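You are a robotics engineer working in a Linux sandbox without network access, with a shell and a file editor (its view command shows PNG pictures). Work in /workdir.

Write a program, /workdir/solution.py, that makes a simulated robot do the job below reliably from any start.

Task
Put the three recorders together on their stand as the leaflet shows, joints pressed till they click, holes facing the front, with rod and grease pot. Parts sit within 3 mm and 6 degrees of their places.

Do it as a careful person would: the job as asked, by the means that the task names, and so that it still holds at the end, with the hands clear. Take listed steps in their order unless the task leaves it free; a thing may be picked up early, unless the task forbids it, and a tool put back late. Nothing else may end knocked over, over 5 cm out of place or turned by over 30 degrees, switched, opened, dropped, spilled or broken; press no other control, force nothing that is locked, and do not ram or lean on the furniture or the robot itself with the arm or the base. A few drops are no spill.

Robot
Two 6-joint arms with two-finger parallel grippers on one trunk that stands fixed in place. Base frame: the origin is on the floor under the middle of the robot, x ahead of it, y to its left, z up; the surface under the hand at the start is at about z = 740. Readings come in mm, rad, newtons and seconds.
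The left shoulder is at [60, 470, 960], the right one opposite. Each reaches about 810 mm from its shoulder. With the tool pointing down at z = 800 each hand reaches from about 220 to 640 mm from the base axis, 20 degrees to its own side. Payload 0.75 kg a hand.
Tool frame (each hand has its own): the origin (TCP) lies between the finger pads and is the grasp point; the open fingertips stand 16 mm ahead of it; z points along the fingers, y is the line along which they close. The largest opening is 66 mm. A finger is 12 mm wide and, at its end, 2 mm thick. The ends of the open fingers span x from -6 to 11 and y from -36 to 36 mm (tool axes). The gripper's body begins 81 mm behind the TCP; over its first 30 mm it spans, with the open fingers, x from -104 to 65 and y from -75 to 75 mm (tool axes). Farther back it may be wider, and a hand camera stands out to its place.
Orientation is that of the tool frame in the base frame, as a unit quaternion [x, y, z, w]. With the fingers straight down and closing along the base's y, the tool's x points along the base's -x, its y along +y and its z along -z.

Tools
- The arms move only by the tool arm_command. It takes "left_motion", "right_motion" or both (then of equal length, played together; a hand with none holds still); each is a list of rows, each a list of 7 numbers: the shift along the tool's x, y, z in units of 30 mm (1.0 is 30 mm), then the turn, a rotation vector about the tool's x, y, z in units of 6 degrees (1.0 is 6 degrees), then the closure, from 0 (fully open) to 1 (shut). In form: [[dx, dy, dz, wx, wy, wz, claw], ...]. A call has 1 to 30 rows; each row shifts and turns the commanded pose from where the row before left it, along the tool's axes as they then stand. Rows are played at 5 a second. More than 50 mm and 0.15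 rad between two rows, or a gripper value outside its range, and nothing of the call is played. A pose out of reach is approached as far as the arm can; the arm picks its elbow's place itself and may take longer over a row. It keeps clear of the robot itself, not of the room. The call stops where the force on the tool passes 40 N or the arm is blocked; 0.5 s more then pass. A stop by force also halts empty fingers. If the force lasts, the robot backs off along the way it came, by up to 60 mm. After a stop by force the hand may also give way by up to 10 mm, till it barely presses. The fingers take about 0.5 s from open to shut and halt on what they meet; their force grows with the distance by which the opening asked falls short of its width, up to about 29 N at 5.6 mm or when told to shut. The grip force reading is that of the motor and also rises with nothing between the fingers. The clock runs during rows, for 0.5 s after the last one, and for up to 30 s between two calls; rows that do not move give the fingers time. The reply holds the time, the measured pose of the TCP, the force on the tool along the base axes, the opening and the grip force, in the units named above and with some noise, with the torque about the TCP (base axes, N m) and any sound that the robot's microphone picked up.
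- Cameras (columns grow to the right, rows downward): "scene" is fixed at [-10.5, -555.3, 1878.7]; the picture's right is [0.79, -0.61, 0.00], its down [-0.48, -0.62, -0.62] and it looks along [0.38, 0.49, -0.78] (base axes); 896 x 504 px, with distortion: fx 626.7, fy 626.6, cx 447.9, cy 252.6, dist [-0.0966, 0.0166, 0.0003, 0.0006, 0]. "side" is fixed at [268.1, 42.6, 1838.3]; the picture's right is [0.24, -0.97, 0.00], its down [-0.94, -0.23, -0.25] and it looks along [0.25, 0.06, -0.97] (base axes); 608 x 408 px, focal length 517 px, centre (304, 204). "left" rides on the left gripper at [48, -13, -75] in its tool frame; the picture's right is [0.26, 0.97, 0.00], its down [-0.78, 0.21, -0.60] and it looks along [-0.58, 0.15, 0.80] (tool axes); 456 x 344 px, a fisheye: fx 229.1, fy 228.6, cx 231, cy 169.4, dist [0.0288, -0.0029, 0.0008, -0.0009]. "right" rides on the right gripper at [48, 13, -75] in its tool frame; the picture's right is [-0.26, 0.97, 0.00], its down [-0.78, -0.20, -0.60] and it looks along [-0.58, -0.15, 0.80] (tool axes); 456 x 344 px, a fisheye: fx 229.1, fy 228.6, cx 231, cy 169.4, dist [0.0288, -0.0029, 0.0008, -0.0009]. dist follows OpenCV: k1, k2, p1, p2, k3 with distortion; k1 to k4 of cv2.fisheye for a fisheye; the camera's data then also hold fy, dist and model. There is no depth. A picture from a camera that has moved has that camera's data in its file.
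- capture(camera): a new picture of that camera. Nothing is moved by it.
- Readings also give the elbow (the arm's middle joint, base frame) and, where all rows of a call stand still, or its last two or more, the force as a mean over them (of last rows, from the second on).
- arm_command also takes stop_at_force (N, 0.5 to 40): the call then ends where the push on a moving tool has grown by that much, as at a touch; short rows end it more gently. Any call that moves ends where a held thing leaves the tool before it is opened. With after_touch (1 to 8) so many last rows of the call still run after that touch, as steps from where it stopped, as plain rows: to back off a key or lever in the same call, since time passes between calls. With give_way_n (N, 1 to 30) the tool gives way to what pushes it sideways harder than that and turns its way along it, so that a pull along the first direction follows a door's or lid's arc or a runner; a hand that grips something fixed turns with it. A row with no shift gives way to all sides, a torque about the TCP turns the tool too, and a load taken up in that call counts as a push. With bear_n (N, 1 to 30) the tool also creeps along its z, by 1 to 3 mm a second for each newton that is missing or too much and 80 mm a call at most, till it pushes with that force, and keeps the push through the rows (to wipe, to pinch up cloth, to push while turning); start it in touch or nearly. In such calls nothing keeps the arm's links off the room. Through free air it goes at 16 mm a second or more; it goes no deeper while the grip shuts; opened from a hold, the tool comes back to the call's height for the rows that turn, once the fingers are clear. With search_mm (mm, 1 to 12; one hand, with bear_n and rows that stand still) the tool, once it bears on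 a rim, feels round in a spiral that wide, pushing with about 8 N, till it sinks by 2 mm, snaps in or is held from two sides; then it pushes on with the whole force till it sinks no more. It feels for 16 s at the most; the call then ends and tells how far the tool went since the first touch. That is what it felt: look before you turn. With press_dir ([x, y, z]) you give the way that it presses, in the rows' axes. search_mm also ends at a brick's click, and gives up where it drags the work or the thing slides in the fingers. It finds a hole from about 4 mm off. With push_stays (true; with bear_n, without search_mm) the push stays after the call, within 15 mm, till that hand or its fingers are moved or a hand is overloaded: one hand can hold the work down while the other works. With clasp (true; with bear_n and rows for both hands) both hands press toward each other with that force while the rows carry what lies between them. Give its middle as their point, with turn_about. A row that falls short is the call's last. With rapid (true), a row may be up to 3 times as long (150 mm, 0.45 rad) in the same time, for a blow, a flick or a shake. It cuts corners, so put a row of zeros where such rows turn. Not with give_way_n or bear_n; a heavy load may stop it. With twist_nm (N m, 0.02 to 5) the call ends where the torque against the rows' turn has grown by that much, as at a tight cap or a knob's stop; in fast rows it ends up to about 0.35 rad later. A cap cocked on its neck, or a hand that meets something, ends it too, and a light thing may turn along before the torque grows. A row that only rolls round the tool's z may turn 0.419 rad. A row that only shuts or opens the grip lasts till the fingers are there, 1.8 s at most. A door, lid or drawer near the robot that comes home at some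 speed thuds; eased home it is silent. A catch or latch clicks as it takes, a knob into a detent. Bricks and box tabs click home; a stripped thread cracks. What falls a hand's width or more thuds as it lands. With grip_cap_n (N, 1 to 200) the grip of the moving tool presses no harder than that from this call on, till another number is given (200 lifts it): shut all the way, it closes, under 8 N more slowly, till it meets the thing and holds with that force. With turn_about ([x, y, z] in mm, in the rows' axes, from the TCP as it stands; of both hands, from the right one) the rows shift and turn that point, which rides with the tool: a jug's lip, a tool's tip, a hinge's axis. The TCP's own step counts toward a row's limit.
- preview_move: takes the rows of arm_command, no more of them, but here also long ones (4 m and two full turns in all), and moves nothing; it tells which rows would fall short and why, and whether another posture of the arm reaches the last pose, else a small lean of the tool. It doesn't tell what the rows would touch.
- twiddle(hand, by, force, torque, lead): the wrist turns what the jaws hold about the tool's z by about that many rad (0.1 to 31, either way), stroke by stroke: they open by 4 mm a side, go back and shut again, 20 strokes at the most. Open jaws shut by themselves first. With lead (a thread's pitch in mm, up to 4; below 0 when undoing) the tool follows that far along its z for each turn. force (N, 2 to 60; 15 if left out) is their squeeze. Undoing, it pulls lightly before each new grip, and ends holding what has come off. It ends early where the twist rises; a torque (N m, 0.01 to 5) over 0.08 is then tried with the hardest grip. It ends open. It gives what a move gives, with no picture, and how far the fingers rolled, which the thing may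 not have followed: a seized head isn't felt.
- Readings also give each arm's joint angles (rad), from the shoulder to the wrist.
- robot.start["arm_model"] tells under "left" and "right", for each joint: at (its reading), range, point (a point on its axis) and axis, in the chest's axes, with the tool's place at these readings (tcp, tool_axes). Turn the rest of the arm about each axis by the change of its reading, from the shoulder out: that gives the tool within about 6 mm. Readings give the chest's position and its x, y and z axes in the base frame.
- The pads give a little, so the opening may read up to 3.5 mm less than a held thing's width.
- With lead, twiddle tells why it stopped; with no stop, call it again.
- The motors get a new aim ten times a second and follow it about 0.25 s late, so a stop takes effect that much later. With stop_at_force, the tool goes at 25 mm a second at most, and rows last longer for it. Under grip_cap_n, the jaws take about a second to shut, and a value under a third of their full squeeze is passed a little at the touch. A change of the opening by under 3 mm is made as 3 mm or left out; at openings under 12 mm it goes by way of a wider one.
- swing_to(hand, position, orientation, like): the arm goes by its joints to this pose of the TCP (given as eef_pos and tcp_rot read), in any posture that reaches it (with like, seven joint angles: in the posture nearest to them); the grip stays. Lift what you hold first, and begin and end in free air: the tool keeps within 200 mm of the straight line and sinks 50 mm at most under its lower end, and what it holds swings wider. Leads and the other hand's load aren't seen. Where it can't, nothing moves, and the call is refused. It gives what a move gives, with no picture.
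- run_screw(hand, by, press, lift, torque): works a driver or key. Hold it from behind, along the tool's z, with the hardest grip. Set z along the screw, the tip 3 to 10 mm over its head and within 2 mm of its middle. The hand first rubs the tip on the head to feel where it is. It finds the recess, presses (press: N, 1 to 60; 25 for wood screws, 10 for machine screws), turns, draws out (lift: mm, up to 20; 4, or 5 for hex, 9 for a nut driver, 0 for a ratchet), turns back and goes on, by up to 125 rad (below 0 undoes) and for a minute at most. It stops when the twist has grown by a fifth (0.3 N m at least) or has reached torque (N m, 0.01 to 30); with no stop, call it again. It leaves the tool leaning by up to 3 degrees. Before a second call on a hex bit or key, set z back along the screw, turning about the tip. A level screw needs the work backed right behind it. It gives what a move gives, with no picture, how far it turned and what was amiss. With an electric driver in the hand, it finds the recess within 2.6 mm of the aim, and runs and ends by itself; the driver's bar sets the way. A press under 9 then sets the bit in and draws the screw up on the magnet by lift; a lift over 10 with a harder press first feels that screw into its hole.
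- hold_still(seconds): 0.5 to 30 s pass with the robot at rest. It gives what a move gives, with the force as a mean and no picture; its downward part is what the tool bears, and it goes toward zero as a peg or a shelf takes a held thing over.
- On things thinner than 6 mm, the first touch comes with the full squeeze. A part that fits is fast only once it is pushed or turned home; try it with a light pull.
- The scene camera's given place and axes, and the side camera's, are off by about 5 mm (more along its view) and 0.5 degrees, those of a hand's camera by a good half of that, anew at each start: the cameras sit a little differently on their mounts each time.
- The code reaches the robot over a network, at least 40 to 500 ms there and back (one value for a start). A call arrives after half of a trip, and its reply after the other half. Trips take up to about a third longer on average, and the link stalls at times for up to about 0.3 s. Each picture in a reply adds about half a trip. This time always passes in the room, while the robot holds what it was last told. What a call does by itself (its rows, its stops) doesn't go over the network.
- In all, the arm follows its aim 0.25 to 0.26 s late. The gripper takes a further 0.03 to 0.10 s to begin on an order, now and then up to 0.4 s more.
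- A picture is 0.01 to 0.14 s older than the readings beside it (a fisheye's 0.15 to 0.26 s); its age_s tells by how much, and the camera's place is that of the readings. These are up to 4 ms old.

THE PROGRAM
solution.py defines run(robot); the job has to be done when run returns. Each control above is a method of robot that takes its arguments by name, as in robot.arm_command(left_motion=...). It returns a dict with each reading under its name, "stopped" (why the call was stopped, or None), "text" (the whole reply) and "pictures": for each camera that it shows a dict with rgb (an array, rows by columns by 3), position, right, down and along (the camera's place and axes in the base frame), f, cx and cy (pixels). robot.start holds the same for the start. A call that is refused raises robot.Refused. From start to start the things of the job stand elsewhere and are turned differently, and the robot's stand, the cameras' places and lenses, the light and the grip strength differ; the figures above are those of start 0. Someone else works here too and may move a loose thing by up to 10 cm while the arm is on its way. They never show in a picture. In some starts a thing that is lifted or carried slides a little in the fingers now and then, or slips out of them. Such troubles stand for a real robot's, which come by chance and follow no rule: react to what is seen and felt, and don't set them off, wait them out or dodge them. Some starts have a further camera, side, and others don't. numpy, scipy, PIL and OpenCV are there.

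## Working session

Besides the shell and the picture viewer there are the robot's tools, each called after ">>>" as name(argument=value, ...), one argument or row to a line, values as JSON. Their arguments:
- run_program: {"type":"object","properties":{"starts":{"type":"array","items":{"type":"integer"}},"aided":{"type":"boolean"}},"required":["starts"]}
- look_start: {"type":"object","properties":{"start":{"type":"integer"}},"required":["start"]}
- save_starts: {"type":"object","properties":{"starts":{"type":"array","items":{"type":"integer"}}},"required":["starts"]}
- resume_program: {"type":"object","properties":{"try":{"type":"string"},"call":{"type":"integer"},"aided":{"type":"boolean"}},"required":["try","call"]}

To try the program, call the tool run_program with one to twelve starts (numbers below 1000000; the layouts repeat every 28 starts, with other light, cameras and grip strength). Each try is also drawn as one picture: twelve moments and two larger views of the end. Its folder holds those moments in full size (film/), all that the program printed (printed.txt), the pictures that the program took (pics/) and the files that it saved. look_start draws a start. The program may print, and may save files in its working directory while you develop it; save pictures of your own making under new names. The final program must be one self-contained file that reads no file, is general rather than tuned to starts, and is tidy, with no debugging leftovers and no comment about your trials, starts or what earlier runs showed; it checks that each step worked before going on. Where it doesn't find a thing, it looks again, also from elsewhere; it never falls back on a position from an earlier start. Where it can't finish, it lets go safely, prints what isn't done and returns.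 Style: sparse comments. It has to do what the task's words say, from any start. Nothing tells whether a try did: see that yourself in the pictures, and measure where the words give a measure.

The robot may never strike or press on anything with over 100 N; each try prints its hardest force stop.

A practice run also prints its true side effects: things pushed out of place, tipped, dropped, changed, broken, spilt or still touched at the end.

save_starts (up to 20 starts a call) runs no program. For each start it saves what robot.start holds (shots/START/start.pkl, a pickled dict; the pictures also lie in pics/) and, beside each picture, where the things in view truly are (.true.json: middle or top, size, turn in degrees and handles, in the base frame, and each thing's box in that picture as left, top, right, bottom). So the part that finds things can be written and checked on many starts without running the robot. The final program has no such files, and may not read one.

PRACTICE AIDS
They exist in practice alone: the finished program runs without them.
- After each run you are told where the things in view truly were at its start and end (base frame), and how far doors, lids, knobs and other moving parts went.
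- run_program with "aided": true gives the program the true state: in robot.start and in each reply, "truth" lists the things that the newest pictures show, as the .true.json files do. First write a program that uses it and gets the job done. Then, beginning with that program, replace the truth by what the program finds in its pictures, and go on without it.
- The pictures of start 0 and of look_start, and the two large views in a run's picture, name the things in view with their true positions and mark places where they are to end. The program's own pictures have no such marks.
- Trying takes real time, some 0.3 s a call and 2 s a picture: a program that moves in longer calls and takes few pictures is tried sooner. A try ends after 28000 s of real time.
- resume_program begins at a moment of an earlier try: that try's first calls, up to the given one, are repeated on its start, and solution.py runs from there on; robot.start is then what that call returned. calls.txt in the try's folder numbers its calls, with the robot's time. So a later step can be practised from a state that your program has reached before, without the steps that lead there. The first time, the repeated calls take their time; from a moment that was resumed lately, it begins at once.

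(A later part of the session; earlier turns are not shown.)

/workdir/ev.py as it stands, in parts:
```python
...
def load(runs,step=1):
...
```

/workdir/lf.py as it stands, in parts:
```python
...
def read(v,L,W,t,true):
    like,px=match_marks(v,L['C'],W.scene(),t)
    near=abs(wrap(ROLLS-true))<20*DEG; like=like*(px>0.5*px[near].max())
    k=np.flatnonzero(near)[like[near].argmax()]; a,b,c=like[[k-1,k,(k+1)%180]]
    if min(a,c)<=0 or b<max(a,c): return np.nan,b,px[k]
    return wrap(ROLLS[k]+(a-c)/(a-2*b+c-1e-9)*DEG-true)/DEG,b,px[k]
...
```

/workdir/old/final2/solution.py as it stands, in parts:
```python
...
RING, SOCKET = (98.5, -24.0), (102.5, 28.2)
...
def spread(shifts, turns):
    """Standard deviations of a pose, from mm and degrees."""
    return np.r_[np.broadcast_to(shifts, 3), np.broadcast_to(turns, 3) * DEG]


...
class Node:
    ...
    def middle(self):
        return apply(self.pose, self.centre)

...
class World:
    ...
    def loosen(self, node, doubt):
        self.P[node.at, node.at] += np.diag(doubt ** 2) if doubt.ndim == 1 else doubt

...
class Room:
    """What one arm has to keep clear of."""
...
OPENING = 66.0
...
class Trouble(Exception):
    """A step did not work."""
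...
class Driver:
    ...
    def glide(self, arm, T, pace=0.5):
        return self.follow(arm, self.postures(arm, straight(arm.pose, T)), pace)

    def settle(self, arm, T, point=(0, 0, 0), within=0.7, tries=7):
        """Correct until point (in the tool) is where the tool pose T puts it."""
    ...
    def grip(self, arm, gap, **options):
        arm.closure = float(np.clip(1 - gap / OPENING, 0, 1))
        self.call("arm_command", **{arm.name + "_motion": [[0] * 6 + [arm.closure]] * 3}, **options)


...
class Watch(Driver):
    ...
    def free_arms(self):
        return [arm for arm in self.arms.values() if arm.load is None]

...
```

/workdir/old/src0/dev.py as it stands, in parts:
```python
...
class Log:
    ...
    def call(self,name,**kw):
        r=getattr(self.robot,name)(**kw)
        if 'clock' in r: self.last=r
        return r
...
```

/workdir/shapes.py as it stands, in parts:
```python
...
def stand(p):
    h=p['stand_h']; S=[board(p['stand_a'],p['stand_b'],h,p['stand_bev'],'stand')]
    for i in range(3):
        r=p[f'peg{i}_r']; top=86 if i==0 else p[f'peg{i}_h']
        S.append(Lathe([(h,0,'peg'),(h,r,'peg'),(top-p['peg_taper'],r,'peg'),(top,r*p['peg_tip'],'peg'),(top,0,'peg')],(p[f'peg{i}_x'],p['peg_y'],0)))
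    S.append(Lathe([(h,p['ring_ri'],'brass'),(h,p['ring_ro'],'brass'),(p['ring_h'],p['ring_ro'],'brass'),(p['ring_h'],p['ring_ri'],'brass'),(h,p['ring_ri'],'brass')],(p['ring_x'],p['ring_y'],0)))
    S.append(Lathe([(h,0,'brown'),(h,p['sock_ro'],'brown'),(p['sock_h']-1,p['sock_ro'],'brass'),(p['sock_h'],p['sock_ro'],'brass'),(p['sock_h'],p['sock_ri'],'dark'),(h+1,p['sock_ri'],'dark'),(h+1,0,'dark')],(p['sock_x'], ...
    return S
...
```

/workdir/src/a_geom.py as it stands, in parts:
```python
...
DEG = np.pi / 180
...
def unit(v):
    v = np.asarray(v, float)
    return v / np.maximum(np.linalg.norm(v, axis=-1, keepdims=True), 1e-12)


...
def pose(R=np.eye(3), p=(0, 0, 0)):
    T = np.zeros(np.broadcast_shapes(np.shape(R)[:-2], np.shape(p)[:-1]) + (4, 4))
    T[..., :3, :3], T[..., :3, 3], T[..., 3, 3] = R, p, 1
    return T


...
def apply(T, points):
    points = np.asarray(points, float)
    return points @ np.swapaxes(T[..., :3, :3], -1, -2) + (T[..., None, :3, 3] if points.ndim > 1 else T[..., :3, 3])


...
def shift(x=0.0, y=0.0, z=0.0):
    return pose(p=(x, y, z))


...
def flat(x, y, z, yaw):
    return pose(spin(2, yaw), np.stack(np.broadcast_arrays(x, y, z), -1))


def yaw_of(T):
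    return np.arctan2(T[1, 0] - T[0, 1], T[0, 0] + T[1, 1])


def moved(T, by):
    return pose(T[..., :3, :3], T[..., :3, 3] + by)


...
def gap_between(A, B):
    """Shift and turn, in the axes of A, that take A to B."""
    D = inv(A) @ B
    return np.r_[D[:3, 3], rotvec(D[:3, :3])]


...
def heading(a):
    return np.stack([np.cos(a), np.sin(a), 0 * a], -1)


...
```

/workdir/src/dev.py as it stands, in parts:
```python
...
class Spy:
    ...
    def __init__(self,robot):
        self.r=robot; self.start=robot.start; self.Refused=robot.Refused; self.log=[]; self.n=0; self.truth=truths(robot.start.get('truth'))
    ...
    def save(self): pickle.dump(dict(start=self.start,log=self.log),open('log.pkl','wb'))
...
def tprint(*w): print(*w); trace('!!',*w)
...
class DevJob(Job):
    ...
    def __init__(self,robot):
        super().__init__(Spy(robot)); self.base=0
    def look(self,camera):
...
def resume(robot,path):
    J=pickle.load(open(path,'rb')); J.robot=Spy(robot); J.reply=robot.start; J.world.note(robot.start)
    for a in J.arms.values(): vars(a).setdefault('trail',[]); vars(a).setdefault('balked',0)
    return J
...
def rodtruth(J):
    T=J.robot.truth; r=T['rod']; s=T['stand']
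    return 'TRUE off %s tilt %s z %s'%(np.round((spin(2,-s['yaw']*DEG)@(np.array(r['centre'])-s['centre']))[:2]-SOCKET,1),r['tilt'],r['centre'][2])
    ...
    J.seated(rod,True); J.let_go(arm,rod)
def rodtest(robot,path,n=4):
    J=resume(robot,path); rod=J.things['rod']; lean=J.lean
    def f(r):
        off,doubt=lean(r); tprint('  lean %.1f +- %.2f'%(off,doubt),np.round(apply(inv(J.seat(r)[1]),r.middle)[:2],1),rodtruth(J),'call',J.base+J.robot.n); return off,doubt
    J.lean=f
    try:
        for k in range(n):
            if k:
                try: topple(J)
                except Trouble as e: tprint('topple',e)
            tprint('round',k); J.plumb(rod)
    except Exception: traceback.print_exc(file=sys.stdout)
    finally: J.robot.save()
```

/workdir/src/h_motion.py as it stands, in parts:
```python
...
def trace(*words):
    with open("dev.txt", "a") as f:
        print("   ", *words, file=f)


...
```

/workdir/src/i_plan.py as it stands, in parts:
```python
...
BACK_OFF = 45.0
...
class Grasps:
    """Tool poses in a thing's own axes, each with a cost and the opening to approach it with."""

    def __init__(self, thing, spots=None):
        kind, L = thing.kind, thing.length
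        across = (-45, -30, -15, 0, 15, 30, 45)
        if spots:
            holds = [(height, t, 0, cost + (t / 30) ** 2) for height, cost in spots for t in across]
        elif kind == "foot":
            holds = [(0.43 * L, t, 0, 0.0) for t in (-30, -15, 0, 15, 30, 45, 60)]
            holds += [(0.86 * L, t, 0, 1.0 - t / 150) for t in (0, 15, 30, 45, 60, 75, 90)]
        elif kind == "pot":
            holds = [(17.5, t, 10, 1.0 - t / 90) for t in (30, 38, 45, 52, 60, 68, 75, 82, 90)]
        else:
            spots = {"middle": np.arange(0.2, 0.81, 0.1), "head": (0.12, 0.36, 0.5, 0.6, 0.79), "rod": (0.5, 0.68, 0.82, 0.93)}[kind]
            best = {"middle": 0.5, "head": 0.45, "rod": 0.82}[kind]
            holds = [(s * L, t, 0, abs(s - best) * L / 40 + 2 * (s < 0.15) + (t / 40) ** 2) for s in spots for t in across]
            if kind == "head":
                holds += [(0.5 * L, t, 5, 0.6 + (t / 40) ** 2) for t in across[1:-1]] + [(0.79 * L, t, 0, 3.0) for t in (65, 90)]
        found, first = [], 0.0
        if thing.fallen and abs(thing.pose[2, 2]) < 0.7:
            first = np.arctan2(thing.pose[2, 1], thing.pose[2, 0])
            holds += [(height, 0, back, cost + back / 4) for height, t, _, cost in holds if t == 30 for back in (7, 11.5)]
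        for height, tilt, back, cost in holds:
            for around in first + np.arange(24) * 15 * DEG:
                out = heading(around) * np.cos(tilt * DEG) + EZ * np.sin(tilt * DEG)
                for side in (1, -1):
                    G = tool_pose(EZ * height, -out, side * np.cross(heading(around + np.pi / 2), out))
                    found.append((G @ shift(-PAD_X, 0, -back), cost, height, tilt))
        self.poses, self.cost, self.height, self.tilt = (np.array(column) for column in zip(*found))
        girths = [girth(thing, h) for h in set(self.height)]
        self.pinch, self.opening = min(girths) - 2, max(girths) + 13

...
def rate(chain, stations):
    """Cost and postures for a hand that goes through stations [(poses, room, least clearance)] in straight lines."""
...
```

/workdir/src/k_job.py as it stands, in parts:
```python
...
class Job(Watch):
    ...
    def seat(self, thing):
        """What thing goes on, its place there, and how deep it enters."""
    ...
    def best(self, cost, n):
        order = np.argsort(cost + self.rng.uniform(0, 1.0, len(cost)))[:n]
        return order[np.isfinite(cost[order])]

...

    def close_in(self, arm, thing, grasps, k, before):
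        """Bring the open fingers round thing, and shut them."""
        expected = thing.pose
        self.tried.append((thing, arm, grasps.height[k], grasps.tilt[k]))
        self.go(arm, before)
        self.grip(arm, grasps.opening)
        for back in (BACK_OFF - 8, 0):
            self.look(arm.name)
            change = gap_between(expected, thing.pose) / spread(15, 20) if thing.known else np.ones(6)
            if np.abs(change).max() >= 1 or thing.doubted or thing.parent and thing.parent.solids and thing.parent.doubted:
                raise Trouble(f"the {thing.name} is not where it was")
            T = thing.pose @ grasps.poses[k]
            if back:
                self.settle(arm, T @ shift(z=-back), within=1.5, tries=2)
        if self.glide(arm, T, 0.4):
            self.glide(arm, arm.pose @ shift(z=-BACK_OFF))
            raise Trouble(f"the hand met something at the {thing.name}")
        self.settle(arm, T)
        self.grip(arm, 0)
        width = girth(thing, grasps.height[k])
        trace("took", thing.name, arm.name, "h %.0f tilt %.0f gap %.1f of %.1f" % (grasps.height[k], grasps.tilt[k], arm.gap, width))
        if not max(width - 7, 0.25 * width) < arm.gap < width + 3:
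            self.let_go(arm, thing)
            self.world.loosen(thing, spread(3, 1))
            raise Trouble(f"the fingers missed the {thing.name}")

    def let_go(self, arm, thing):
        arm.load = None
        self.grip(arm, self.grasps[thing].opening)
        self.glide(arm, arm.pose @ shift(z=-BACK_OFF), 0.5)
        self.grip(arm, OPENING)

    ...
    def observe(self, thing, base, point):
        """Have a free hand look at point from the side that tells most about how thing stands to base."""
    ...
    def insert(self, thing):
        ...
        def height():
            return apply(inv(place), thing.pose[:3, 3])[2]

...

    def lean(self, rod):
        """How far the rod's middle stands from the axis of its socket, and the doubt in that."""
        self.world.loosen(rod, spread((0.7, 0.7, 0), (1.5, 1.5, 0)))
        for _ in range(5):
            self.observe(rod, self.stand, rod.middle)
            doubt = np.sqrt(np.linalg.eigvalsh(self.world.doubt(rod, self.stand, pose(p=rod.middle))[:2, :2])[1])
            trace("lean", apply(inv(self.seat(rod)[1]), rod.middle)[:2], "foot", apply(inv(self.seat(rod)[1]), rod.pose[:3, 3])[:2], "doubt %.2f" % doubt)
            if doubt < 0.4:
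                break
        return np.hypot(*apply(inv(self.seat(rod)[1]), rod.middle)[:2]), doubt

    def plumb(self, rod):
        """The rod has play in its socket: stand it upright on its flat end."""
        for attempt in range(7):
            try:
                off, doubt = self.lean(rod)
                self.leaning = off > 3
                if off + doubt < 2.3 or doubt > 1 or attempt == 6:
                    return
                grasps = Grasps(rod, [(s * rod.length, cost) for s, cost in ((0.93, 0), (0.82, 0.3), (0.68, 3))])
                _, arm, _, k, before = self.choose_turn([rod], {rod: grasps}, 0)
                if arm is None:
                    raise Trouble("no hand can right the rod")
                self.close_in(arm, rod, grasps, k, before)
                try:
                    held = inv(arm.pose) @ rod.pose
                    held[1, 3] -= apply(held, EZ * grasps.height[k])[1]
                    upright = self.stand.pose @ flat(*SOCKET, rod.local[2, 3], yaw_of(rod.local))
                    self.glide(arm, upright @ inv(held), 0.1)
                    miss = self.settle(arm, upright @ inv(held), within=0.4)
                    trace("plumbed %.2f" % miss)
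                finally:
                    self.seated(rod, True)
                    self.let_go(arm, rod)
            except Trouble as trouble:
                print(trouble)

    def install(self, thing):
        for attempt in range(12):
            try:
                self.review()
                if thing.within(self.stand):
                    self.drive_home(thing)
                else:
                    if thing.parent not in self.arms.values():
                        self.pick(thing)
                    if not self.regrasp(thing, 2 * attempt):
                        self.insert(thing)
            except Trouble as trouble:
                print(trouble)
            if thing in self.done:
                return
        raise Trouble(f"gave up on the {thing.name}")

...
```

>>> resume_program(
  try="032_start49",
  call=593,
  aided=true,
)

```text
start 49: the program ran to its end; ended at 2000 s after 497 calls; force stops 0; side effects: none; picture: runs/037_start49/film.png
truly, at the start (base frame, mm): recorder stand middle [501.0, 156.0, 783.0], turned 30.0 degrees; brown foot joint middle [361.0, -323.0, 792.0], turned 110.0 degrees; cream foot joint middle [426.0, 578.0, 776.0], turned -106.0 degrees; black foot joint middle [598.0, -223.0, 767.0], turned -55.0 degrees; cleaning rod middle [426.0, -211.0, 772.0], turned -96.0 degrees; cork grease pot middle [505.0, 529.0, 750.0], turned -80.0 degrees; brown middle joint middle [438.0, -102.0, 772.0], turned -96.0 degrees; brown head joint middle [439.0, 458.0, 772.0], turned -94.0 degrees; cream middle joint middle [432.0, -157.0, 772.0], turned -96.0 degrees; cream head joint middle [429.0, 323.0, 772.0], turned -94.0 degrees; black middle joint middle [443.0, -48.0, 772.0], turned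 -96.0 degrees; black head joint middle [434.0, 388.0, 772.0], turned -94.0 degrees; long felted rest middle [438.0, -126.0, 756.0], turned -96.0 degrees; short felted rest middle [434.0, 390.0, 755.0], turned -94.0 degrees
truly, at the end (base frame, mm): recorder stand middle [501.0, 158.0, 783.0], turned 31.0 degrees; brown foot joint middle [426.0, 113.0, 816.0], turned 31.0 degrees; cream foot joint middle [488.0, 150.0, 800.0], turned 32.0 degrees; black foot joint middle [541.0, 182.0, 791.0], turned -91.0 degrees; cleaning rod middle [574.0, 236.0, 877.0], turned 57.0 degrees; cork grease pot middle [597.0, 188.0, 774.0], turned 96.0 degrees; brown middle joint middle [426.0, 113.0, 967.0], turned 30.0 degrees; brown head joint middle [439.0, 458.0, 772.0], turned -94.0 degrees; cream middle joint middle [488.0, 150.0, 904.0], turned 32.0 degrees; cream head joint middle [429.0, 323.0, 772.0], turned -94.0 degrees; black middle joint middle [541.0, 182.0, 869.0], turned -90.0 degrees; black head joint middle [434.0, 388.0, 772.0], turned -94.0 degrees; recorder leaflet middle [778.0, 117.0, 873.0], turned -92.0 degrees; short felted rest middle [434.0, 390.0, 755.0], turned -94.0 degrees; long felted rest middle [438.0, -128.0, 756.0], turned -96.0 degrees
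round 0
  lean 3.1 +- 0.28 [-0.5  3. ] TRUE off [-1.1  3.3] tilt 2 z 876.0 call 597
  lean 2.2 +- 0.32 [-2. -1.] TRUE off [-2.3 -0.6] tilt 1 z 877.0 call 619
  lean 1.9 +- 0.24 [ 1.8 -0.6] TRUE off [ 1.3 -0.4] tilt 1 z 877.0 call 644
round 1
  lean 2.8 +- 0.27 [0.3 2.8] TRUE off [-0.3  2.8] tilt 2 z 876.0 call 665
  lean 2.7 +- 0.29 [ 2.7 -0.3] TRUE off [ 2.7 -0. ] tilt 2 z 877.0 call 684
  lean 2.9 +- 0.29 [-1.   2.7] TRUE off [-1.6  2.5] tilt 2 z 876.0 call 710
  lean 3.4 +- 0.28 [ 3.1 -1.3] TRUE off [ 2.2 -0.9] tilt 2 z 876.0 call 732
  lean 3.5 +- 0.25 [ 3.4 -0.7] TRUE off [ 2.7 -0. ] tilt 2 z 876.0 call 757
  lean 2.8 +- 0.32 [-1.8  2.2] TRUE off [-2.1  1.6] tilt 2 z 876.0 call 775
  lean 3.2 +- 0.24 [0.7 3.2] TRUE off [-0.3  2.8] tilt 2 z 876.0 call 800
round 2
  lean 3.2 +- 0.27 [2.4 2.1] TRUE off [1.5 1.8] tilt 2 z 876.0 call 823
  lean 3.1 +- 0.29 [-1.  3.] TRUE off [-1.6  2.5] tilt 2 z 876.0 call 849
  lean 2.7 +- 0.23 [0.2 2.7] TRUE off [-0.3  2.8] tilt 2 z 876.0 call 867
  lean 1.2 +- 0.28 [-0.9 -0.8] TRUE off [-1.4 -1.1] tilt 0 z 877.0 call 884
round 3
  lean 2.8 +- 0.28 [-2.6  1.1] TRUE off [-3.5  1.3] tilt 2 z 876.0 call 904
  lean 2.8 +- 0.27 [-2.8  0. ] TRUE off [-3.5  1.3] tilt 2 z 876.0 call 923
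  lean 3.4 +- 0.35 [-2.9 -1.7] TRUE off [-4.5 -0.5] tilt 2 z 876.0 call 945
  lean 3.0 +- 0.31 [0.2 3. ] TRUE off [-0.1  2.4] tilt 2 z 876.0 call 970
  lean 2.9 +- 0.29 [-1.5 -2.5] TRUE off [-2.3 -3.2] tilt 2 z 876.0 call 992
  lean 0.8 +- 0.28 [-0.7  0.3] TRUE off [-1.6 -0.1] tilt 0 z 877.0 call 1013
round 4
  lean 3.0 +- 0.26 [-2.5  1.8] TRUE off [-2.8  1.7] tilt 2 z 876.0 call 1035
  lean 3.0 +- 0.25 [-2.3 -1.9] TRUE off [-2.7 -1.9] tilt 2 z 876.0 call 1062
  lean 1.6 +- 0.27 [0.7 1.5] TRUE off [0.2 1.1] tilt 1 z 877.0 call 1090
```

```bash
cd /workdir; cat solution.py; ls -t runs | head -3; grep -v "^ *END" runs/037_start49/dev.txt | cut -c1-150 | sed -n 1,110p
```

```text
import sys; sys.path.insert(0,'/workdir/src')
from dev import *
def run(robot):
    rodtest(robot,'/workdir/runs/032_start49/cp_rod.pkl',5)
037_start49
036_start87
036_start94
    !! round 0
    #595 left 
    lean [-0.72  3.29] foot [-0.84  0.53] doubt 0.61
    #597 left 
    lean [-0.47  3.02] foot [-0.24 -0.44] doubt 0.28
    !!   lean 3.1 +- 0.28 [-0.5  3. ] TRUE off [-1.1  3.3] tilt 2 z 876.0 call 597
    #600 left 
    #602 left 
    took rod left h 209 tilt 0 gap 10.1 of 13.2
    plumbed 0.25
    #617 left 
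    lean [-1.89 -1.42] foot [-0.17  0.2 ] doubt 0.61
    #619 left 
    lean [-1.95 -1.01] foot [-0.16  0.3 ] doubt 0.32
    !!   lean 2.2 +- 0.32 [-2. -1.] TRUE off [-2.3 -0.6] tilt 1 z 877.0 call 619
    #624 left 
    #627 left 
    took rod left h 209 tilt 0 gap 9.7 of 13.2
    plumbed 0.59
    #640 left 
    lean [ 1.73 -0.45] foot [-0.1  -0.15] doubt 0.72
    #644 left 
    lean [ 1.79 -0.56] foot [-0.   -0.16] doubt 0.24
    !!   lean 1.9 +- 0.24 [ 1.8 -0.6] TRUE off [ 1.3 -0.4] tilt 1 z 877.0 call 644
    #649 left 
    #651 left 
    took rod left h 184 tilt 0 gap 9.7 of 13.2
    !! round 1
    #662 left 
    lean [0.67 3.66] foot [0.14 0.34] doubt 0.89
    #665 left 
    lean [0.31 2.81] foot [-0.3  -0.63] doubt 0.27
    !!   lean 2.8 +- 0.27 [0.3 2.8] TRUE off [-0.3  2.8] tilt 2 z 876.0 call 665
    #668 left 
    #670 left 
    took rod left h 209 tilt 0 gap 9.7 of 13.2
    plumbed 1.00
    #682 left 
    lean [ 2.6  -0.19] foot [-0.66  0.28] doubt 0.60
    #684 left 
    lean [ 2.69 -0.34] foot [-0.43 -0.45] doubt 0.29
    !!   lean 2.7 +- 0.29 [ 2.7 -0.3] TRUE off [ 2.7 -0. ] tilt 2 z 877.0 call 684
    #688 left 
    #691 left 
    took rod left h 209 tilt 0 gap 10.1 of 13.2
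    plumbed 0.91
    #706 left 
    lean [-1.19  2.76] foot [-0.38  0.11] doubt 0.64
    #710 left 
    lean [-1.03  2.74] foot [ 0.21 -0.46] doubt 0.29
    !!   lean 2.9 +- 0.29 [-1.   2.7] TRUE off [-1.6  2.5] tilt 2 z 876.0 call 710
    #715 left 
    #718 left 
    took rod left h 209 tilt 0 gap 9.7 of 13.2
    plumbed 0.59
    #728 left 
    lean [ 5.53 -5.48] foot [ 0.08 -0.49] doubt 0.96
    #732 left 
    lean [ 3.11 -1.31] foot [-0.32  0.25] doubt 0.28
    !!   lean 3.4 +- 0.28 [ 3.1 -1.3] TRUE off [ 2.2 -0.9] tilt 2 z 876.0 call 732
    #737 left 
    #740 left 
    took rod left h 209 tilt 0 gap 10.1 of 13.2
    plumbed 0.89
    #753 left 
    lean [ 3.41 -0.72] foot [-0.53 -0.45] doubt 0.77
    #757 left 
    lean [ 3.42 -0.74] foot [-0.5  -0.47] doubt 0.25
    !!   lean 3.5 +- 0.25 [ 3.4 -0.7] TRUE off [ 2.7 -0. ] tilt 2 z 876.0 call 757
    #761 left 
    #763 left 
    took rod left h 209 tilt 0 gap 10.1 of 13.2
    plumbed 0.52
    #773 left 
    lean [-1.34  3.49] foot [ 0.67 -0.08] doubt 1.90
    #775 left 
    lean [-1.79  2.19] foot [ 0.47 -0.43] doubt 0.32
    !!   lean 2.8 +- 0.32 [-1.8  2.2] TRUE off [-2.1  1.6] tilt 2 z 876.0 call 775
    #780 left 
    #782 left 
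    took rod left h 209 tilt 0 gap 10.1 of 13.2
    plumbed 0.50
    #796 left 
    lean [0.63 3.18] foot [-0.5  -0.15] doubt 0.62
    #800 left 
    lean [0.73 3.16] foot [ 0.1 -0.7] doubt 0.24
    !!   lean 3.2 +- 0.24 [0.7 3.2] TRUE off [-0.3  2.8] tilt 2 z 876.0 call 800
    #805 left 
    #808 left 
    took rod left h 209 tilt 0 gap 10.1 of 13.2
    !! round 2
    #821 left 
    lean [2.52 2.  ] foot [-0.7  -0.16] doubt 0.64
    #823 left 
    lean [2.44 2.07] foot [-0.32 -0.75] doubt 0.27
    !!   lean 3.2 +- 0.27 [2.4 2.1] TRUE off [1.5 1.8] tilt 2 z 876.0 call 823
    #828 left 
    #831 left 
    took rod left h 209 tilt 0 gap 10.1 of 13.2
    plumbed 0.99
    #845 left 
    lean [-0.93  3.23] foot [0.55 0.07] doubt 1.90
    #849 left 
    lean [-0.99  2.97] foot [ 0.45 -0.44] doubt 0.29
    !!   lean 3.1 +- 0.29 [-1.  3.] TRUE off [-1.6  2.5] tilt 2 z 876.0 call 849
    #852 left 
    #854 left 
    took rod left h 209 tilt 0 gap 9.7 of 13.2
    plumbed 0.93
    #865 left 
```

```bash
cd /workdir; ls -l --time-style=full-iso runs/037_start49/{solution.py,ov_0595_left.jpg,log.pkl,film.png} | cut -c30-; python3 - <<'E'
p='src/k_job.py'; s=open(p).read()
s=s.replace('''    def close_in(self, arm, thing, grasps, k, before):
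        """Bring the open fingers round thing, and shut them."""
''','''    def surround(self, arm, thing, grasps, k, before):
        """Bring the open fingers round thing."""
''')
s=s.replace('''        self.settle(arm, T)
        self.grip(arm, 0)
        width =''','''        self.settle(arm, T)

    def close_in(self, arm, thing, grasps, k, before):
        self.surround(arm, thing, grasps, k, before)
        self.grip(arm, 0)
        width =''')
a=s.index('    def lean(self, rod):'); b=s.index('    def install(self, thing):')
s=s[:a]+'''    def lean(self, rod):
        """Where the rod's middle stands from the axis of its socket, and the doubt in that."""
        self.world.loosen(rod, spread((0.5, 0.5, 0), (1.5, 1.5, 0)))
        for _ in range(5):
            self.observe(rod, self.stand, rod.middle)
            doubt = np.sqrt(np.linalg.eigvalsh(self.world.doubt(rod, self.stand, pose(p=rod.middle))[:2, :2])[1])
            if doubt < 0.4:
                break
        return (rod.middle - apply(self.seat(rod)[1], rod.centre)) * (1, 1, 0), doubt

    def tip_back(self, rod, way):
        """Push the rod's top a little past upright with one finger: over the socket's rim, that brings its foot to the middle."""
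        grasps, ways = Grasps(rod, [(0.93 * rod.length, 0), (0.82 * rod.length, 0.5)], range(-45, 91, 15)), []
        for arm in self.free_arms():
            cost, q = nudgings(self.world, arm, rod, grasps, way)
            ways += [(cost[k], arm, k, q[k]) for k in self.best(cost, 1)]
        if not ways:
            raise Trouble("no hand can reach the rod")
        cost, arm, k, before = min(ways, key=lambda each: each[0])
        self.surround(arm, rod, grasps, k, before)
        rod.local = flat(*SOCKET, rod.local[2, 3], yaw_of(rod.local))
        T = moved(rod.pose, way * grasps.height[k] * np.tan(0.8 * DEG)) @ grasps.poses[k]
        pushed = T @ shift(y=np.sign(T[:3, 1] @ way) * (arm.gap / 2 - rod.radius))
        try:
            self.glide(arm, pushed, 0.04)
            first = gap_between(pushed, arm.pose)[:3]
            self.settle(arm, pushed, within=1.0, tries=2)
            trace("tipped", arm.name, "cost %.1f h %.0f tilt %.0f along %.2f gap %.1f" % (cost, grasps.height[k], grasps.tilt[k], T[:3, 1] @ way, arm.gap), first, gap_between(pushed, arm.pose)[:3])
        finally:
            self.glide(arm, T, 0.1)
            self.let_go(arm, rod)

    def plumb(self):
        """The rod has play in its socket: see to it that its middle, too, is near its place."""
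        rod = self.things["rod"]
        for tries_left in range(5, -1, -1):
            try:
                off, doubt = self.lean(rod)
                self.leaning = np.linalg.norm(off) > 3
                if np.linalg.norm(off) < 2.3 or doubt > 1 or not tries_left:
                    return
                self.tip_back(rod, -unit(off))
            except Trouble as trouble:
                print(trouble)

'''+s[b:]
open(p,'w').write(s)
p='src/i_plan.py'; s=open(p).read()
s=s.replace('''    def __init__(self, thing, spots=None):
        kind, L = thing.kind, thing.length
        across = (-45, -30, -15, 0, 15, 30, 45)
        if spots:
            holds = [(height, t, 0, cost + (t / 30) ** 2) for height, cost in spots for t in across]
''','''    def __init__(self, thing, spots=None, tilts=None):
        kind, L = thing.kind, thing.length
        across = (-45, -30, -15, 0, 15, 30, 45)
        if tilts:
            holds = [(height, t, 0, cost) for height, cost in spots for t in tilts]
        elif spots:
            holds = [(height, t, 0, cost + (t / 30) ** 2) for height, cost in spots for t in across]
''')
s=s.rstrip('\n')+'''


def nudgings(world, arm, thing, grasps, way):
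    """Rate the grasps from which one open finger can push thing this way."""
    ajar, wide = (Room(world, arm, gap, skip=[thing], alone=True) for gap in (grasps.opening, OPENING))
    T = thing.pose @ grasps.poses
    cost, q = rate(arm.chain, [(T @ shift(z=-BACK_OFF), wide, 4), (T, ajar, 4), (moved(T, 16 * way), ajar, 4)])
    square = np.abs(T[:, :3, 1] @ way)
    return np.where(square > 0.7, cost + grasps.cost + 30 * (1 - square), np.inf), q[0]
'''
open(p,'w').write(s)
p='src/dev.py'; s=open(p).read()
s=s.replace("tprint('  lean %.1f +- %.2f'%(off,doubt)","tprint('  lean %.1f +- %.2f'%(np.linalg.norm(off),doubt)").replace("J.plumb(rod)","J.plumb()")
open(p,'w').write(s)
E
grep -n -A3 "^def moved" src/a_geom.py; tail -30 src/i_plan.py | head -22; python3 - <<'E'
import sys,time; sys.path.insert(0,'/workdir/src')
from dev import *
import glob
for f in sorted(glob.glob('/workdir/runs/0[23][2-5]_*/cp_brown_head.pkl'))+['/workdir/runs/032_start49/cp_rod.pkl']:
    try: J=pickle.load(open(f,'rb'))
    except Exception as e: print(f,e); continue
    rod=J.things['rod']; g=Grasps(rod,[(0.93*rod.length,0),(0.82*rod.length,0.5)],range(-45,91,15)); out=[]; t=time.time()
    for a in np.arange(8)*np.pi/4:
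        c=[nudgings(J.world,arm,rod,g,heading(a))[0] for arm in J.arms.values()]; i=np.argmin([x.min() for x in c]); k=c[i].argmin()
        out.append('%4.1f/%s%d'%(c[i][k],'lr'[i],g.tilt[k]))
    print(f.split('/')[-2],*out,'%.1fs'%((time.time()-t)/8))
E
```

```text
609 1970-01-01 00:00:00.000000000 +0000 runs/037_start49/film.png
992 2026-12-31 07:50:32.658880638 +0000 runs/037_start49/log.pkl
829 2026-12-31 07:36:09.434844228 +0000 runs/037_start49/ov_0595_left.jpg
140 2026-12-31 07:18:05.213802296 +0000 runs/037_start49/solution.py
78:def moved(T, by):
79-    return pose(T[..., :3, :3], T[..., :3, 3] + by)
80-
81-
    (z, half, _), = marks(thing.colour, "head")
    C, r = world.cameras[arm.name].local, girth(thing, z) / 2
    fingers = [(solids, shift(y=side * (r - 1.5))) for side, solids in FINGERS.items()]
    sight = apply(inv(G), mark_points(thing, 0)) - C[:3, 3]
    far, rays = np.linalg.norm(sight, axis=-1), unit(sight)
    seen = (cast(fingers, C[:3, 3], rays.reshape(-1, 3))[0].reshape(far.shape) > far - 2) & (rays @ C[:3, 1] > -0.58)
    x, y, _ = apply(G, C[:3, 3]).T
    ahead = np.array([(0, -r - 12, z, half), (0, -r - 25, z, half + 6), (0, -65, z, 20), (0, -110, z, 55)])
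    return ~(seen.all(1) & (np.abs(np.arctan2(x, -y)) < 0.5)) & (clearance(inv(G), ahead, fingers + [(PALM, np.eye(4))], floor=False) < 0)


def turnings(world, arm, parts, part, grasps, by):
    """Rate the grasps by which the arm can turn part, and with it all parts, about its axis."""
    shut, ajar, wide = (Room(world, arm, gap, skip=parts, alone=True) for gap in (grasps.pinch, grasps.opening, OPENING))
    T = [part.pose @ turn(2, a) @ grasps.poses for a in np.linspace(0, by, int(abs(by) / 0.4) + 2)]
    back = shift(z=-BACK_OFF)
    cost, q = rate(arm.chain, [(T[0] @ back, wide, 4), (T[0], ajar, 2), *[(each, shut, 2) for each in T],
                               (T[-1], ajar, 2), (T[-1] @ back, wide, 4)])
    own = clearance(T[0], PALM_BALLS, [(t.solids, t.pose) for t in parts], floor=False)
    beside = clearance(T[0], finger_balls(grasps.opening), [(t.solids, t.pose) for t in parts if t is not part], floor=False)
    return np.where((own > 6) & (beside > 2), cost + grasps.cost, np.inf), q[0]

022_start21  0.4/l45  0.3/l60  0.4/l0  2.6/l75  0.4/l60  0.3/l-15  2.6/l0  2.7/l75 0.1s
022_start8  0.3/l0  0.1/l75  0.1/l75  0.1/r-15  0.1/l75  0.1/l75  0.1/l75  0.1/r-15 0.3s
024_start30  0.3/r15  8.8/r15  0.5/r0  0.0/r-15  0.3/r30  1.8/l0  0.2/r30  0.0/r-15 0.2s
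024_start34  0.2/r45  3.8/r15  3.0/r0  0.0/r60  0.2/r45  3.7/r30  0.3/r0  0.0/r60 0.2s
024_start45  0.7/l0  0.2/l-15  1.9/l-15  7.4/l15  0.4/l15  0.2/l-15  5.6/l0  8.6/l15 0.1s
025_start63  0.2/r45  4.2/r30  5.7/r0  0.4/r0  0.2/r45  4.2/r30  1.1/r0  0.0/r-15 0.2s
025_start66  0.3/r45  3.3/r30  0.3/r0  0.1/r60  0.2/r60  2.8/r30  0.2/r60  0.1/r60 0.2s
025_start70  0.7/l30  0.2/l-15  5.6/l-15  7.1/l15  0.4/l15  3.0/l0  inf/l-45  8.3/l15 0.1s
025_start75  0.3/r0  3.5/l0  0.2/l60  0.2/r-15  0.3/r0  0.2/l0  0.1/l75  0.2/r-15 0.2s
032_start49  0.3/l45  0.1/l75  0.5/l0  3.7/l75  0.3/l60  0.2/l0  3.2/l0  4.0/l75 0.1s
032_start60  1.6/l45  0.1/l60  3.4/l0  inf/l-45  0.3/l15  0.9/l0  9.1/l0  inf/l-45 0.1s
033_start60  1.7/l30  0.1/l60  3.3/l-15 14.3/l75  0.9/l15  0.2/l0  7.8/l0 28.4/l75 0.1s
032_start49  0.3/l45  0.2/l60  0.2/l60  0.6/l60  0.3/l60  0.2/l60  0.2/l60  1.1/l60 0.1s
```

```bash
cd /workdir; sed -i 's/np.where(square > 0.7, cost + grasps.cost + 30 \* (1 - square), np.inf)/np.where(square > 0.4, cost + grasps.cost + 30 * (1 - square), np.inf)/' src/i_plan.py; grep -n "square" src/i_plan.py; cat > solution.py <<'E'
import sys; sys.path.insert(0,'/workdir/src')
from dev import *
def run(robot):
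    rodtest(robot,'/workdir/runs/032_start49/cp_rod.pkl',7)
E
python3 -c "import solution"; ls -l --time-style=full-iso runs/036_*/{solution.py,printed.txt} | cut -c30-
```

```text
186:    square = np.abs(T[:, :3, 1] @ way)
187:    return np.where(square > 0.4, cost + grasps.cost + 30 * (1 - square), np.inf), q[0]
55 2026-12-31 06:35:13.874690043 +0000 runs/036_start84/printed.txt
36 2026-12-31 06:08:29.284499261 +0000 runs/036_start84/solution.py
55 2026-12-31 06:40:15.054702746 +0000 runs/036_start87/printed.txt
36 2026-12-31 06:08:25.559370346 +0000 runs/036_start87/solution.py
55 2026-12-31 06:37:26.742695647 +0000 runs/036_start89/printed.txt
36 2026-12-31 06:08:43.468339626 +0000 runs/036_start89/solution.py
55 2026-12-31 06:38:23.822698055 +0000 runs/036_start90/printed.txt
36 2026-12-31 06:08:46.305743055 +0000 runs/036_start90/solution.py
55 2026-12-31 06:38:22.750698010 +0000 runs/036_start91/printed.txt
36 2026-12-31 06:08:28.602325583 +0000 runs/036_start91/solution.py
55 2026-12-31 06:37:50.870696665 +0000 runs/036_start92/printed.txt
36 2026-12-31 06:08:47.414623129 +0000 runs/036_start92/solution.py
89 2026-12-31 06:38:47.374699048 +0000 runs/036_start94/printed.txt
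36 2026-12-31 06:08:28.631257274 +0000 runs/036_start94/solution.py
```

>>> resume_program(
  try="032_start49",
  call=593,
  aided=true,
)

```text
start 49: the program ran to its end; ended at 2031 s after 496 calls; force stops 0; side effects: none; picture: runs/038_start49/film.png
truly, at the start (base frame, mm): recorder stand middle [501.0, 156.0, 783.0], turned 30.0 degrees; brown foot joint middle [361.0, -323.0, 792.0], turned 110.0 degrees; cream foot joint middle [426.0, 578.0, 776.0], turned -106.0 degrees; black foot joint middle [598.0, -223.0, 767.0], turned -55.0 degrees; cleaning rod middle [426.0, -211.0, 772.0], turned -96.0 degrees; cork grease pot middle [505.0, 529.0, 750.0], turned -80.0 degrees; brown middle joint middle [438.0, -102.0, 772.0], turned -96.0 degrees; brown head joint middle [439.0, 458.0, 772.0], turned -94.0 degrees; cream middle joint middle [432.0, -157.0, 772.0], turned -96.0 degrees; cream head joint middle [429.0, 323.0, 772.0], turned -94.0 degrees; black middle joint middle [443.0, -48.0, 772.0], turned -96.0 degrees; black head joint middle [434.0, 388.0, 772.0], turned -94.0 degrees; long felted rest middle [438.0, -126.0, 756.0], turned -96.0 degrees; short felted rest middle [434.0, 390.0, 755.0], turned -94.0 degrees
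truly, at the end (base frame, mm): recorder stand middle [502.0, 158.0, 783.0], turned 31.0 degrees; brown foot joint middle [426.0, 113.0, 816.0], turned 30.0 degrees; cream foot joint middle [488.0, 150.0, 800.0], turned 31.0 degrees; black foot joint middle [541.0, 182.0, 791.0], turned -91.0 degrees; cleaning rod middle [574.0, 233.0, 877.0], turned 58.0 degrees; cork grease pot middle [598.0, 187.0, 774.0], turned 96.0 degrees; brown middle joint middle [426.0, 113.0, 967.0], turned 30.0 degrees; brown head joint middle [439.0, 458.0, 772.0], turned -94.0 degrees; cream middle joint middle [488.0, 150.0, 904.0], turned 32.0 degrees; cream head joint middle [429.0, 323.0, 772.0], turned -94.0 degrees; black middle joint middle [541.0, 182.0, 869.0], turned -91.0 degrees; black head joint middle [434.0, 388.0, 772.0], turned -94.0 degrees; short felted rest middle [434.0, 390.0, 755.0], turned -94.0 degrees; recorder leaflet middle [778.0, 117.0, 873.0], turned -92.0 degrees; long felted rest middle [438.0, -128.0, 756.0], turned -96.0 degrees
round 0
  lean 3.1 +- 0.27 [-0.5  3. ] TRUE off [-1.1  3.3] tilt 2 z 876.0 call 597
  lean 3.3 +- 0.27 [ 2.  -2.7] TRUE off [ 1.2 -2.6] tilt 2 z 876.0 call 619
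  lean 1.9 +- 0.25 [-1.4  1.2] TRUE off [-2.1  1.6] tilt 1 z 877.0 call 637
round 1
  lean 3.6 +- 0.32 [-3.3 -1.3] TRUE off [-3.6 -1. ] tilt 2 z 876.0 call 660
  lean 2.4 +- 0.30 [0.  2.4] TRUE off [-0.8  2. ] tilt 1 z 877.0 call 684
  lean 3.2 +- 0.30 [-3.1 -0.8] TRUE off [-3.6 -1. ] tilt 2 z 876.0 call 706
  lean 2.1 +- 0.29 [2.1 0.4] TRUE off [1.8 0.5] tilt 1 z 877.0 call 724
round 2
  lean 3.1 +- 0.35 [ 2.3 -2.2] TRUE off [ 1.7 -1.7] tilt 2 z 876.0 call 746
  lean 1.3 +- 0.25 [-0.8  1. ] TRUE off [-1.3  1.1] tilt 1 z 877.0 call 770
round 3
  lean 3.2 +- 0.25 [-2.5  2.1] TRUE off [-3.4  0.9] tilt 2 z 876.0 call 793
  lean 3.3 +- 0.33 [2.7 2. ] TRUE off [1.6 1.4] tilt 2 z 876.0 call 815
  lean 3.1 +- 0.22 [-2.9  1.2] TRUE off [-3.4  0.9] tilt 2 z 876.0 call 836
  lean 2.8 +- 0.27 [2.7 0.5] TRUE off [2. 0.] tilt 1 z 877.0 call 858
  lean 3.2 +- 0.27 [-3.2 -0.2] TRUE off [-4.4 -0.8] tilt 2 z 876.0 call 878
  lean 2.3 +- 0.27 [1.8 1.4] TRUE off [0.2 1.1] tilt 1 z 877.0 call 898
round 4
  lean 1.5 +- 0.24 [ 0.2 -1.4] TRUE off [-0.4 -2. ] tilt 1 z 877.0 call 923
round 5
  lean 3.2 +- 0.30 [0.2 3.2] TRUE off [-1.   2.9] tilt 2 z 876.0 call 945
  lean 3.3 +- 0.24 [-3.1 -1.1] TRUE off [-3.5 -1.3] tilt 2 z 876.0 call 963
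  lean 2.7 +- 0.27 [ 2.2 -1.4] TRUE off [ 0.9 -1.7] tilt 1 z 877.0 call 982
  lean 3.0 +- 0.22 [-1.4  2.7] TRUE off [-2.3  2.6] tilt 2 z 876.0 call 1004
  lean 3.4 +- 0.22 [-1.1 -3.2] TRUE off [-2.3 -3.2] tilt 2 z 876.0 call 1026
  lean 3.3 +- 0.27 [2.  2.6] TRUE off [0.8 1.9] tilt 2 z 876.0 call 1045
round 6
  lean 3.3 +- 0.30 [3.2 1. ] TRUE off [2.5 0.9] tilt 2 z 876.0 call 1068
  lean 1.6 +- 0.26 [-1.6 -0.5] TRUE off [-2.2 -1. ] tilt 1 z 877.0 call 1089
```

```bash
cd /workdir; grep -h "tipped\|STOP\|SHORT\|!! [a-z]" runs/$(ls -t runs | head -1)/dev.txt | cut -c1-170
```

```text
    !! round 0
    tipped left cost 0.4 h 209 tilt 60 along -1.00 gap 26.6 [0.78 1.22 1.96] [-0.18 -0.64 -1.97]
    tipped left cost 1.8 h 209 tilt 15 along -0.97 gap 26.6 [-2.32  0.73  1.52] [ 1.94 -0.66  0.52]
    !! round 1
    tipped left cost 0.6 h 184 tilt 75 along 1.00 gap 25.9 [-1.73 -0.99 -2.29] [1.26 0.2  2.06]
    tipped left cost 0.6 h 209 tilt 45 along 0.99 gap 25.9 [ 2.18 -1.78 -1.36] [-0.74  0.54  0.23]
    tipped left cost 0.2 h 209 tilt 60 along 1.00 gap 25.9 [1.31 0.4  1.96] [ 0.19 -0.78 -0.77]
    !! round 2
    tipped left cost 1.5 h 184 tilt 15 along 1.00 gap 25.9 [ 0.23 -1.06  1.17] [-0.68 -0.29  0.53]
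    !! round 3
    tipped left cost 0.3 h 209 tilt 15 along 1.00 gap 25.6 [-0.11 -1.34 -1.34] [ 0.21  0.15 -0.93]
    tipped left cost 0.0 h 209 tilt 0 along -1.00 gap 25.6 [0.85 1.51 0.32] [0.27 0.24 0.46]
    tipped left cost 0.3 h 209 tilt 45 along -1.00 gap 25.6 [ 1.46 -0.38 -1.54] [ 0.02 -0.62  0.09]
    tipped left cost 0.3 h 209 tilt 45 along -1.00 gap 25.6 [-2.63 -0.85 -0.2 ] [-0.67 -0.9   0.31]
    tipped left cost 0.2 h 209 tilt 75 along 1.00 gap 25.6 [-0.63 -1.19 -0.51] [ 0.46  0.67 -0.62]
    !! round 4
    !! round 5
    tipped left cost 0.4 h 209 tilt 60 along -0.99 gap 25.9 [0.45 0.14 1.77] [-0.03  0.32  0.19]
    tipped left cost 0.1 h 209 tilt 75 along 1.00 gap 25.9 [ 0.38 -0.79  0.1 ] [-0.78  0.36 -0.17]
    tipped left cost 0.5 h 209 tilt 45 along 0.99 gap 25.9 [-0.55 -0.27  0.03] [-0.55 -0.27  0.03]
    tipped left cost 2.1 h 184 tilt 60 along -0.99 gap 25.9 [-0.93 -0.07  0.26] [-0.1  -0.01 -0.82]
    tipped left cost 0.4 h 209 tilt 45 along -1.00 gap 25.9 [-0.24  0.37  1.59] [ 0.01 -0.72 -0.21]
    !! round 6
    tipped left cost 0.2 h 209 tilt 0 along -1.00 gap 25.9 [-0.76  0.1   1.16] [-0.14 -0.16 -0.42]
```

```bash
cd /workdir; python3 - <<'E'
p='src/k_job.py'; s=open(p).read()
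a=s.index('    def tip_back(self, rod, way):'); b=s.index('    def plumb(self):')
s=s[:a]+'''    def tip_back(self, rod, way, tilt=0.8):
        """Close one finger on the rod's top till it is just past upright: over the socket's rim, that brings its foot to the middle."""
        grasps, ways = Nudges(rod, way), []
        self.grasps[rod] = grasps
        for arm in self.free_arms():
            cost, q = grasps.rate(self.world, arm, rod)
            ways += [(cost[k], arm, k, q[k]) for k in self.best(cost, 1)]
        if not ways:
            raise Trouble("no hand can reach the rod")
        cost, arm, k, before = min(ways, key=lambda each: each[0])
        self.surround(arm, rod, grasps, k, before)
        try:
            self.look(arm.name)
            rod.local = flat(*SOCKET, rod.local[2, 3], yaw_of(rod.local))
            push = arm.pose[:3, 1] * np.sign(arm.pose[:3, 1] @ way)
            top = apply(rod.pose, EZ * grasps.height[k]) + grasps.height[k] * np.tan(tilt * DEG) * push
            gap = 2 * (rod.radius + max((arm.pose[:3, 3] - top) @ push, 0.5))
            gaps = np.linspace(grasps.opening, gap, int((grasps.opening - gap) / 6.2) + 1)
            self.call("arm_command", **{arm.name + "_motion": [[0] * 6 + [1 - g / OPENING] for g in (*gaps, gap, gap)]})
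            trace("tipped", arm.name, "cost %.1f h %.0f tilt %.0f along %.2f gap %.1f/%.1f" % (cost, grasps.height[k], grasps.tilt[k], push @ way, gap, arm.gap), (push @ self.stand.pose[:3, :3])[:2])
        finally:
            self.let_go(arm, rod)

'''+s[b:]
open(p,'w').write(s)
p='src/i_plan.py'; s=open(p).read()
s=s[:s.index('def nudgings(')]+'''class Nudges(Grasps):
    """Tool poses round the rod's top, off to one side, from which a closing finger pushes it this way."""

    def __init__(self, rod, way):
        super().__init__(rod, [(0.93 * rod.length, 0), (0.82 * rod.length, 0.5)], range(-45, 91, 15))
        square = (rod.pose @ self.poses)[:, :3, 1] @ way
        self.poses = moved(self.poses, self.poses[:, :3, 1] * (9 * square + 3 * np.sign(square))[:, None])
        self.cost, self.opening = self.cost + 30 * (1 - np.abs(square)), 49.0

    def rate(self, world, arm, rod):
        ajar, wide = (Room(world, arm, gap, skip=[rod], alone=True) for gap in (self.opening, OPENING))
        T = rod.pose @ self.poses
        cost, q = rate(arm.chain, [(T @ shift(z=-BACK_OFF), wide, 4), (T, ajar, 4)])
        return cost + self.cost, q[0]
'''
open(p,'w').write(s)
p='src/dev.py'; s=open(p).read()
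s=s[:s.index('def rodtest(')]+'''def rodtest(robot,path,n=4,tilts=(0.8,)):
    J=resume(robot,path); rod=J.things['rod']; k=0
    try:
        while True:
            try:
                off,doubt=J.lean(rod); d=np.linalg.norm(off)
                tprint('  lean %.1f +- %.2f'%(d,doubt),np.round((off@J.stand.pose[:3,:3])[:2],1),rodtruth(J),'call',J.base+J.robot.n)
                if k>=n: break
                t=tilts[k%len(tilts)] if d>2.5 else 1.6
                k+=d>2.5; tprint('push',t); J.tip_back(rod,-unit(off),t)
            except Trouble as e: tprint(e); k+=1
            if J.robot.n>430: break
    except Exception: traceback.print_exc(file=sys.stdout)
    finally: J.robot.save()
'''
open(p,'w').write(s)
E
python3 - <<'E'
import sys,time; sys.path.insert(0,'/workdir/src')
from dev import *
import glob
for f in sorted(glob.glob('/workdir/runs/0[23][2-5]_*/cp_brown_head.pkl'))+['/workdir/runs/032_start49/cp_rod.pkl']:
    J=pickle.load(open(f,'rb'))
    rod=J.things['rod']; out=[]; t=time.time()
    for a in np.arange(8)*np.pi/4:
        g=Nudges(rod,heading(a))
        c=[g.rate(J.world,arm,rod)[0] for arm in J.arms.values()]; i=np.argmin([x.min() for x in c]); k=c[i].argmin()
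        out.append('%4.1f/%s%-3d%.1f'%(c[i][k],'lr'[i],g.tilt[k],abs((rod.pose@g.poses[k])[:3,1]@heading(a))))
    print(f.split('/')[-2],*out,'%.1fs'%((time.time()-t)/8))
E
cat > solution.py <<'E'
import sys; sys.path.insert(0,'/workdir/src')
from dev import *
def run(robot):
    rodtest(robot,'/workdir/runs/032_start49/cp_rod.pkl',12,(0.8,0.5))
E
python3 -c "import solution"
```

```text
022_start21  0.4/l45 1.0  0.3/l60 1.0  0.4/l0  1.0  1.8/l75 1.0  0.4/l60 1.0  0.3/l0  1.0  6.4/l-150.8  6.1/l75 1.0 0.2s
022_start8  0.3/r0  1.0  0.1/l75 1.0  0.1/l75 1.0  0.1/r-151.0  0.1/l75 1.0  0.1/l75 1.0  0.1/l75 1.0  0.1/r-151.0 0.3s
024_start30  0.3/r15 1.0  8.7/r0  0.7  3.5/r45 1.0  0.0/r45 1.0  0.3/r0  1.0  1.4/l0  1.0  0.2/r30 1.0  0.0/r-151.0 0.2s
024_start34  0.2/r45 1.0  3.8/r15 0.9  6.9/r45 0.8  0.1/r60 1.0  0.2/r45 1.0  3.3/r30 1.0  0.2/r45 1.0  0.0/r60 1.0 0.2s
024_start45  0.7/l0  1.0  0.2/l-151.0  1.8/l60 0.9  7.3/l30 0.8  0.4/l30 1.0  0.9/l0  1.0  8.7/l0  0.8  8.0/l15 0.8 0.2s
025_start63  0.2/r45 1.0  4.2/r30 0.9 10.0/r0  0.9  1.1/r60 1.0  0.1/r60 1.0  2.7/r15 1.0  0.5/r0  1.0  0.0/r-151.0 0.2s
025_start66  0.3/r45 1.0  3.3/r30 0.9  1.8/r-150.9  0.1/r60 1.0  0.2/r60 1.0  1.6/r15 1.0  0.2/r60 1.0  0.1/r0  1.0 0.2s
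025_start70  0.7/l30 1.0  0.2/l-151.0  5.6/l0  0.9  7.1/l30 0.8  0.4/l30 1.0  6.9/l45 0.8 18.8/l0  0.6  7.8/l15 0.8 0.2s
025_start75  0.3/r0  1.0  5.9/l0  0.9  0.6/l75 1.0  0.2/r-151.0  0.3/r0  1.0  0.1/l0  1.0  0.2/l60 1.0  0.2/r-151.0 0.2s
032_start49  0.3/l45 1.0  0.1/l75 1.0  0.5/l60 1.0  2.0/l75 1.0  0.3/l60 1.0  0.4/l0  1.0  7.1/l0  0.8  3.2/l75 1.0 0.2s
032_start60  1.6/l30 1.0  0.1/l60 1.0  3.4/l0  0.9  8.4/l75 1.0  0.3/l30 1.0  2.9/l0  1.0 14.2/l0  0.5 11.1/l15 0.7 0.2s
033_start60  1.7/l45 1.0  0.1/l60 1.0  3.3/l-150.9 10.2/l15 0.7  0.3/l15 1.0  0.9/l-151.0  9.2/l0  0.7 11.8/l15 0.7 0.2s
032_start49  0.3/l45 1.0  0.2/l60 1.0  0.2/l60 1.0  0.6/l60 1.0  0.2/l60 1.0  0.1/l75 1.0  0.2/l60 1.0  1.2/l60 1.0 0.2s
```

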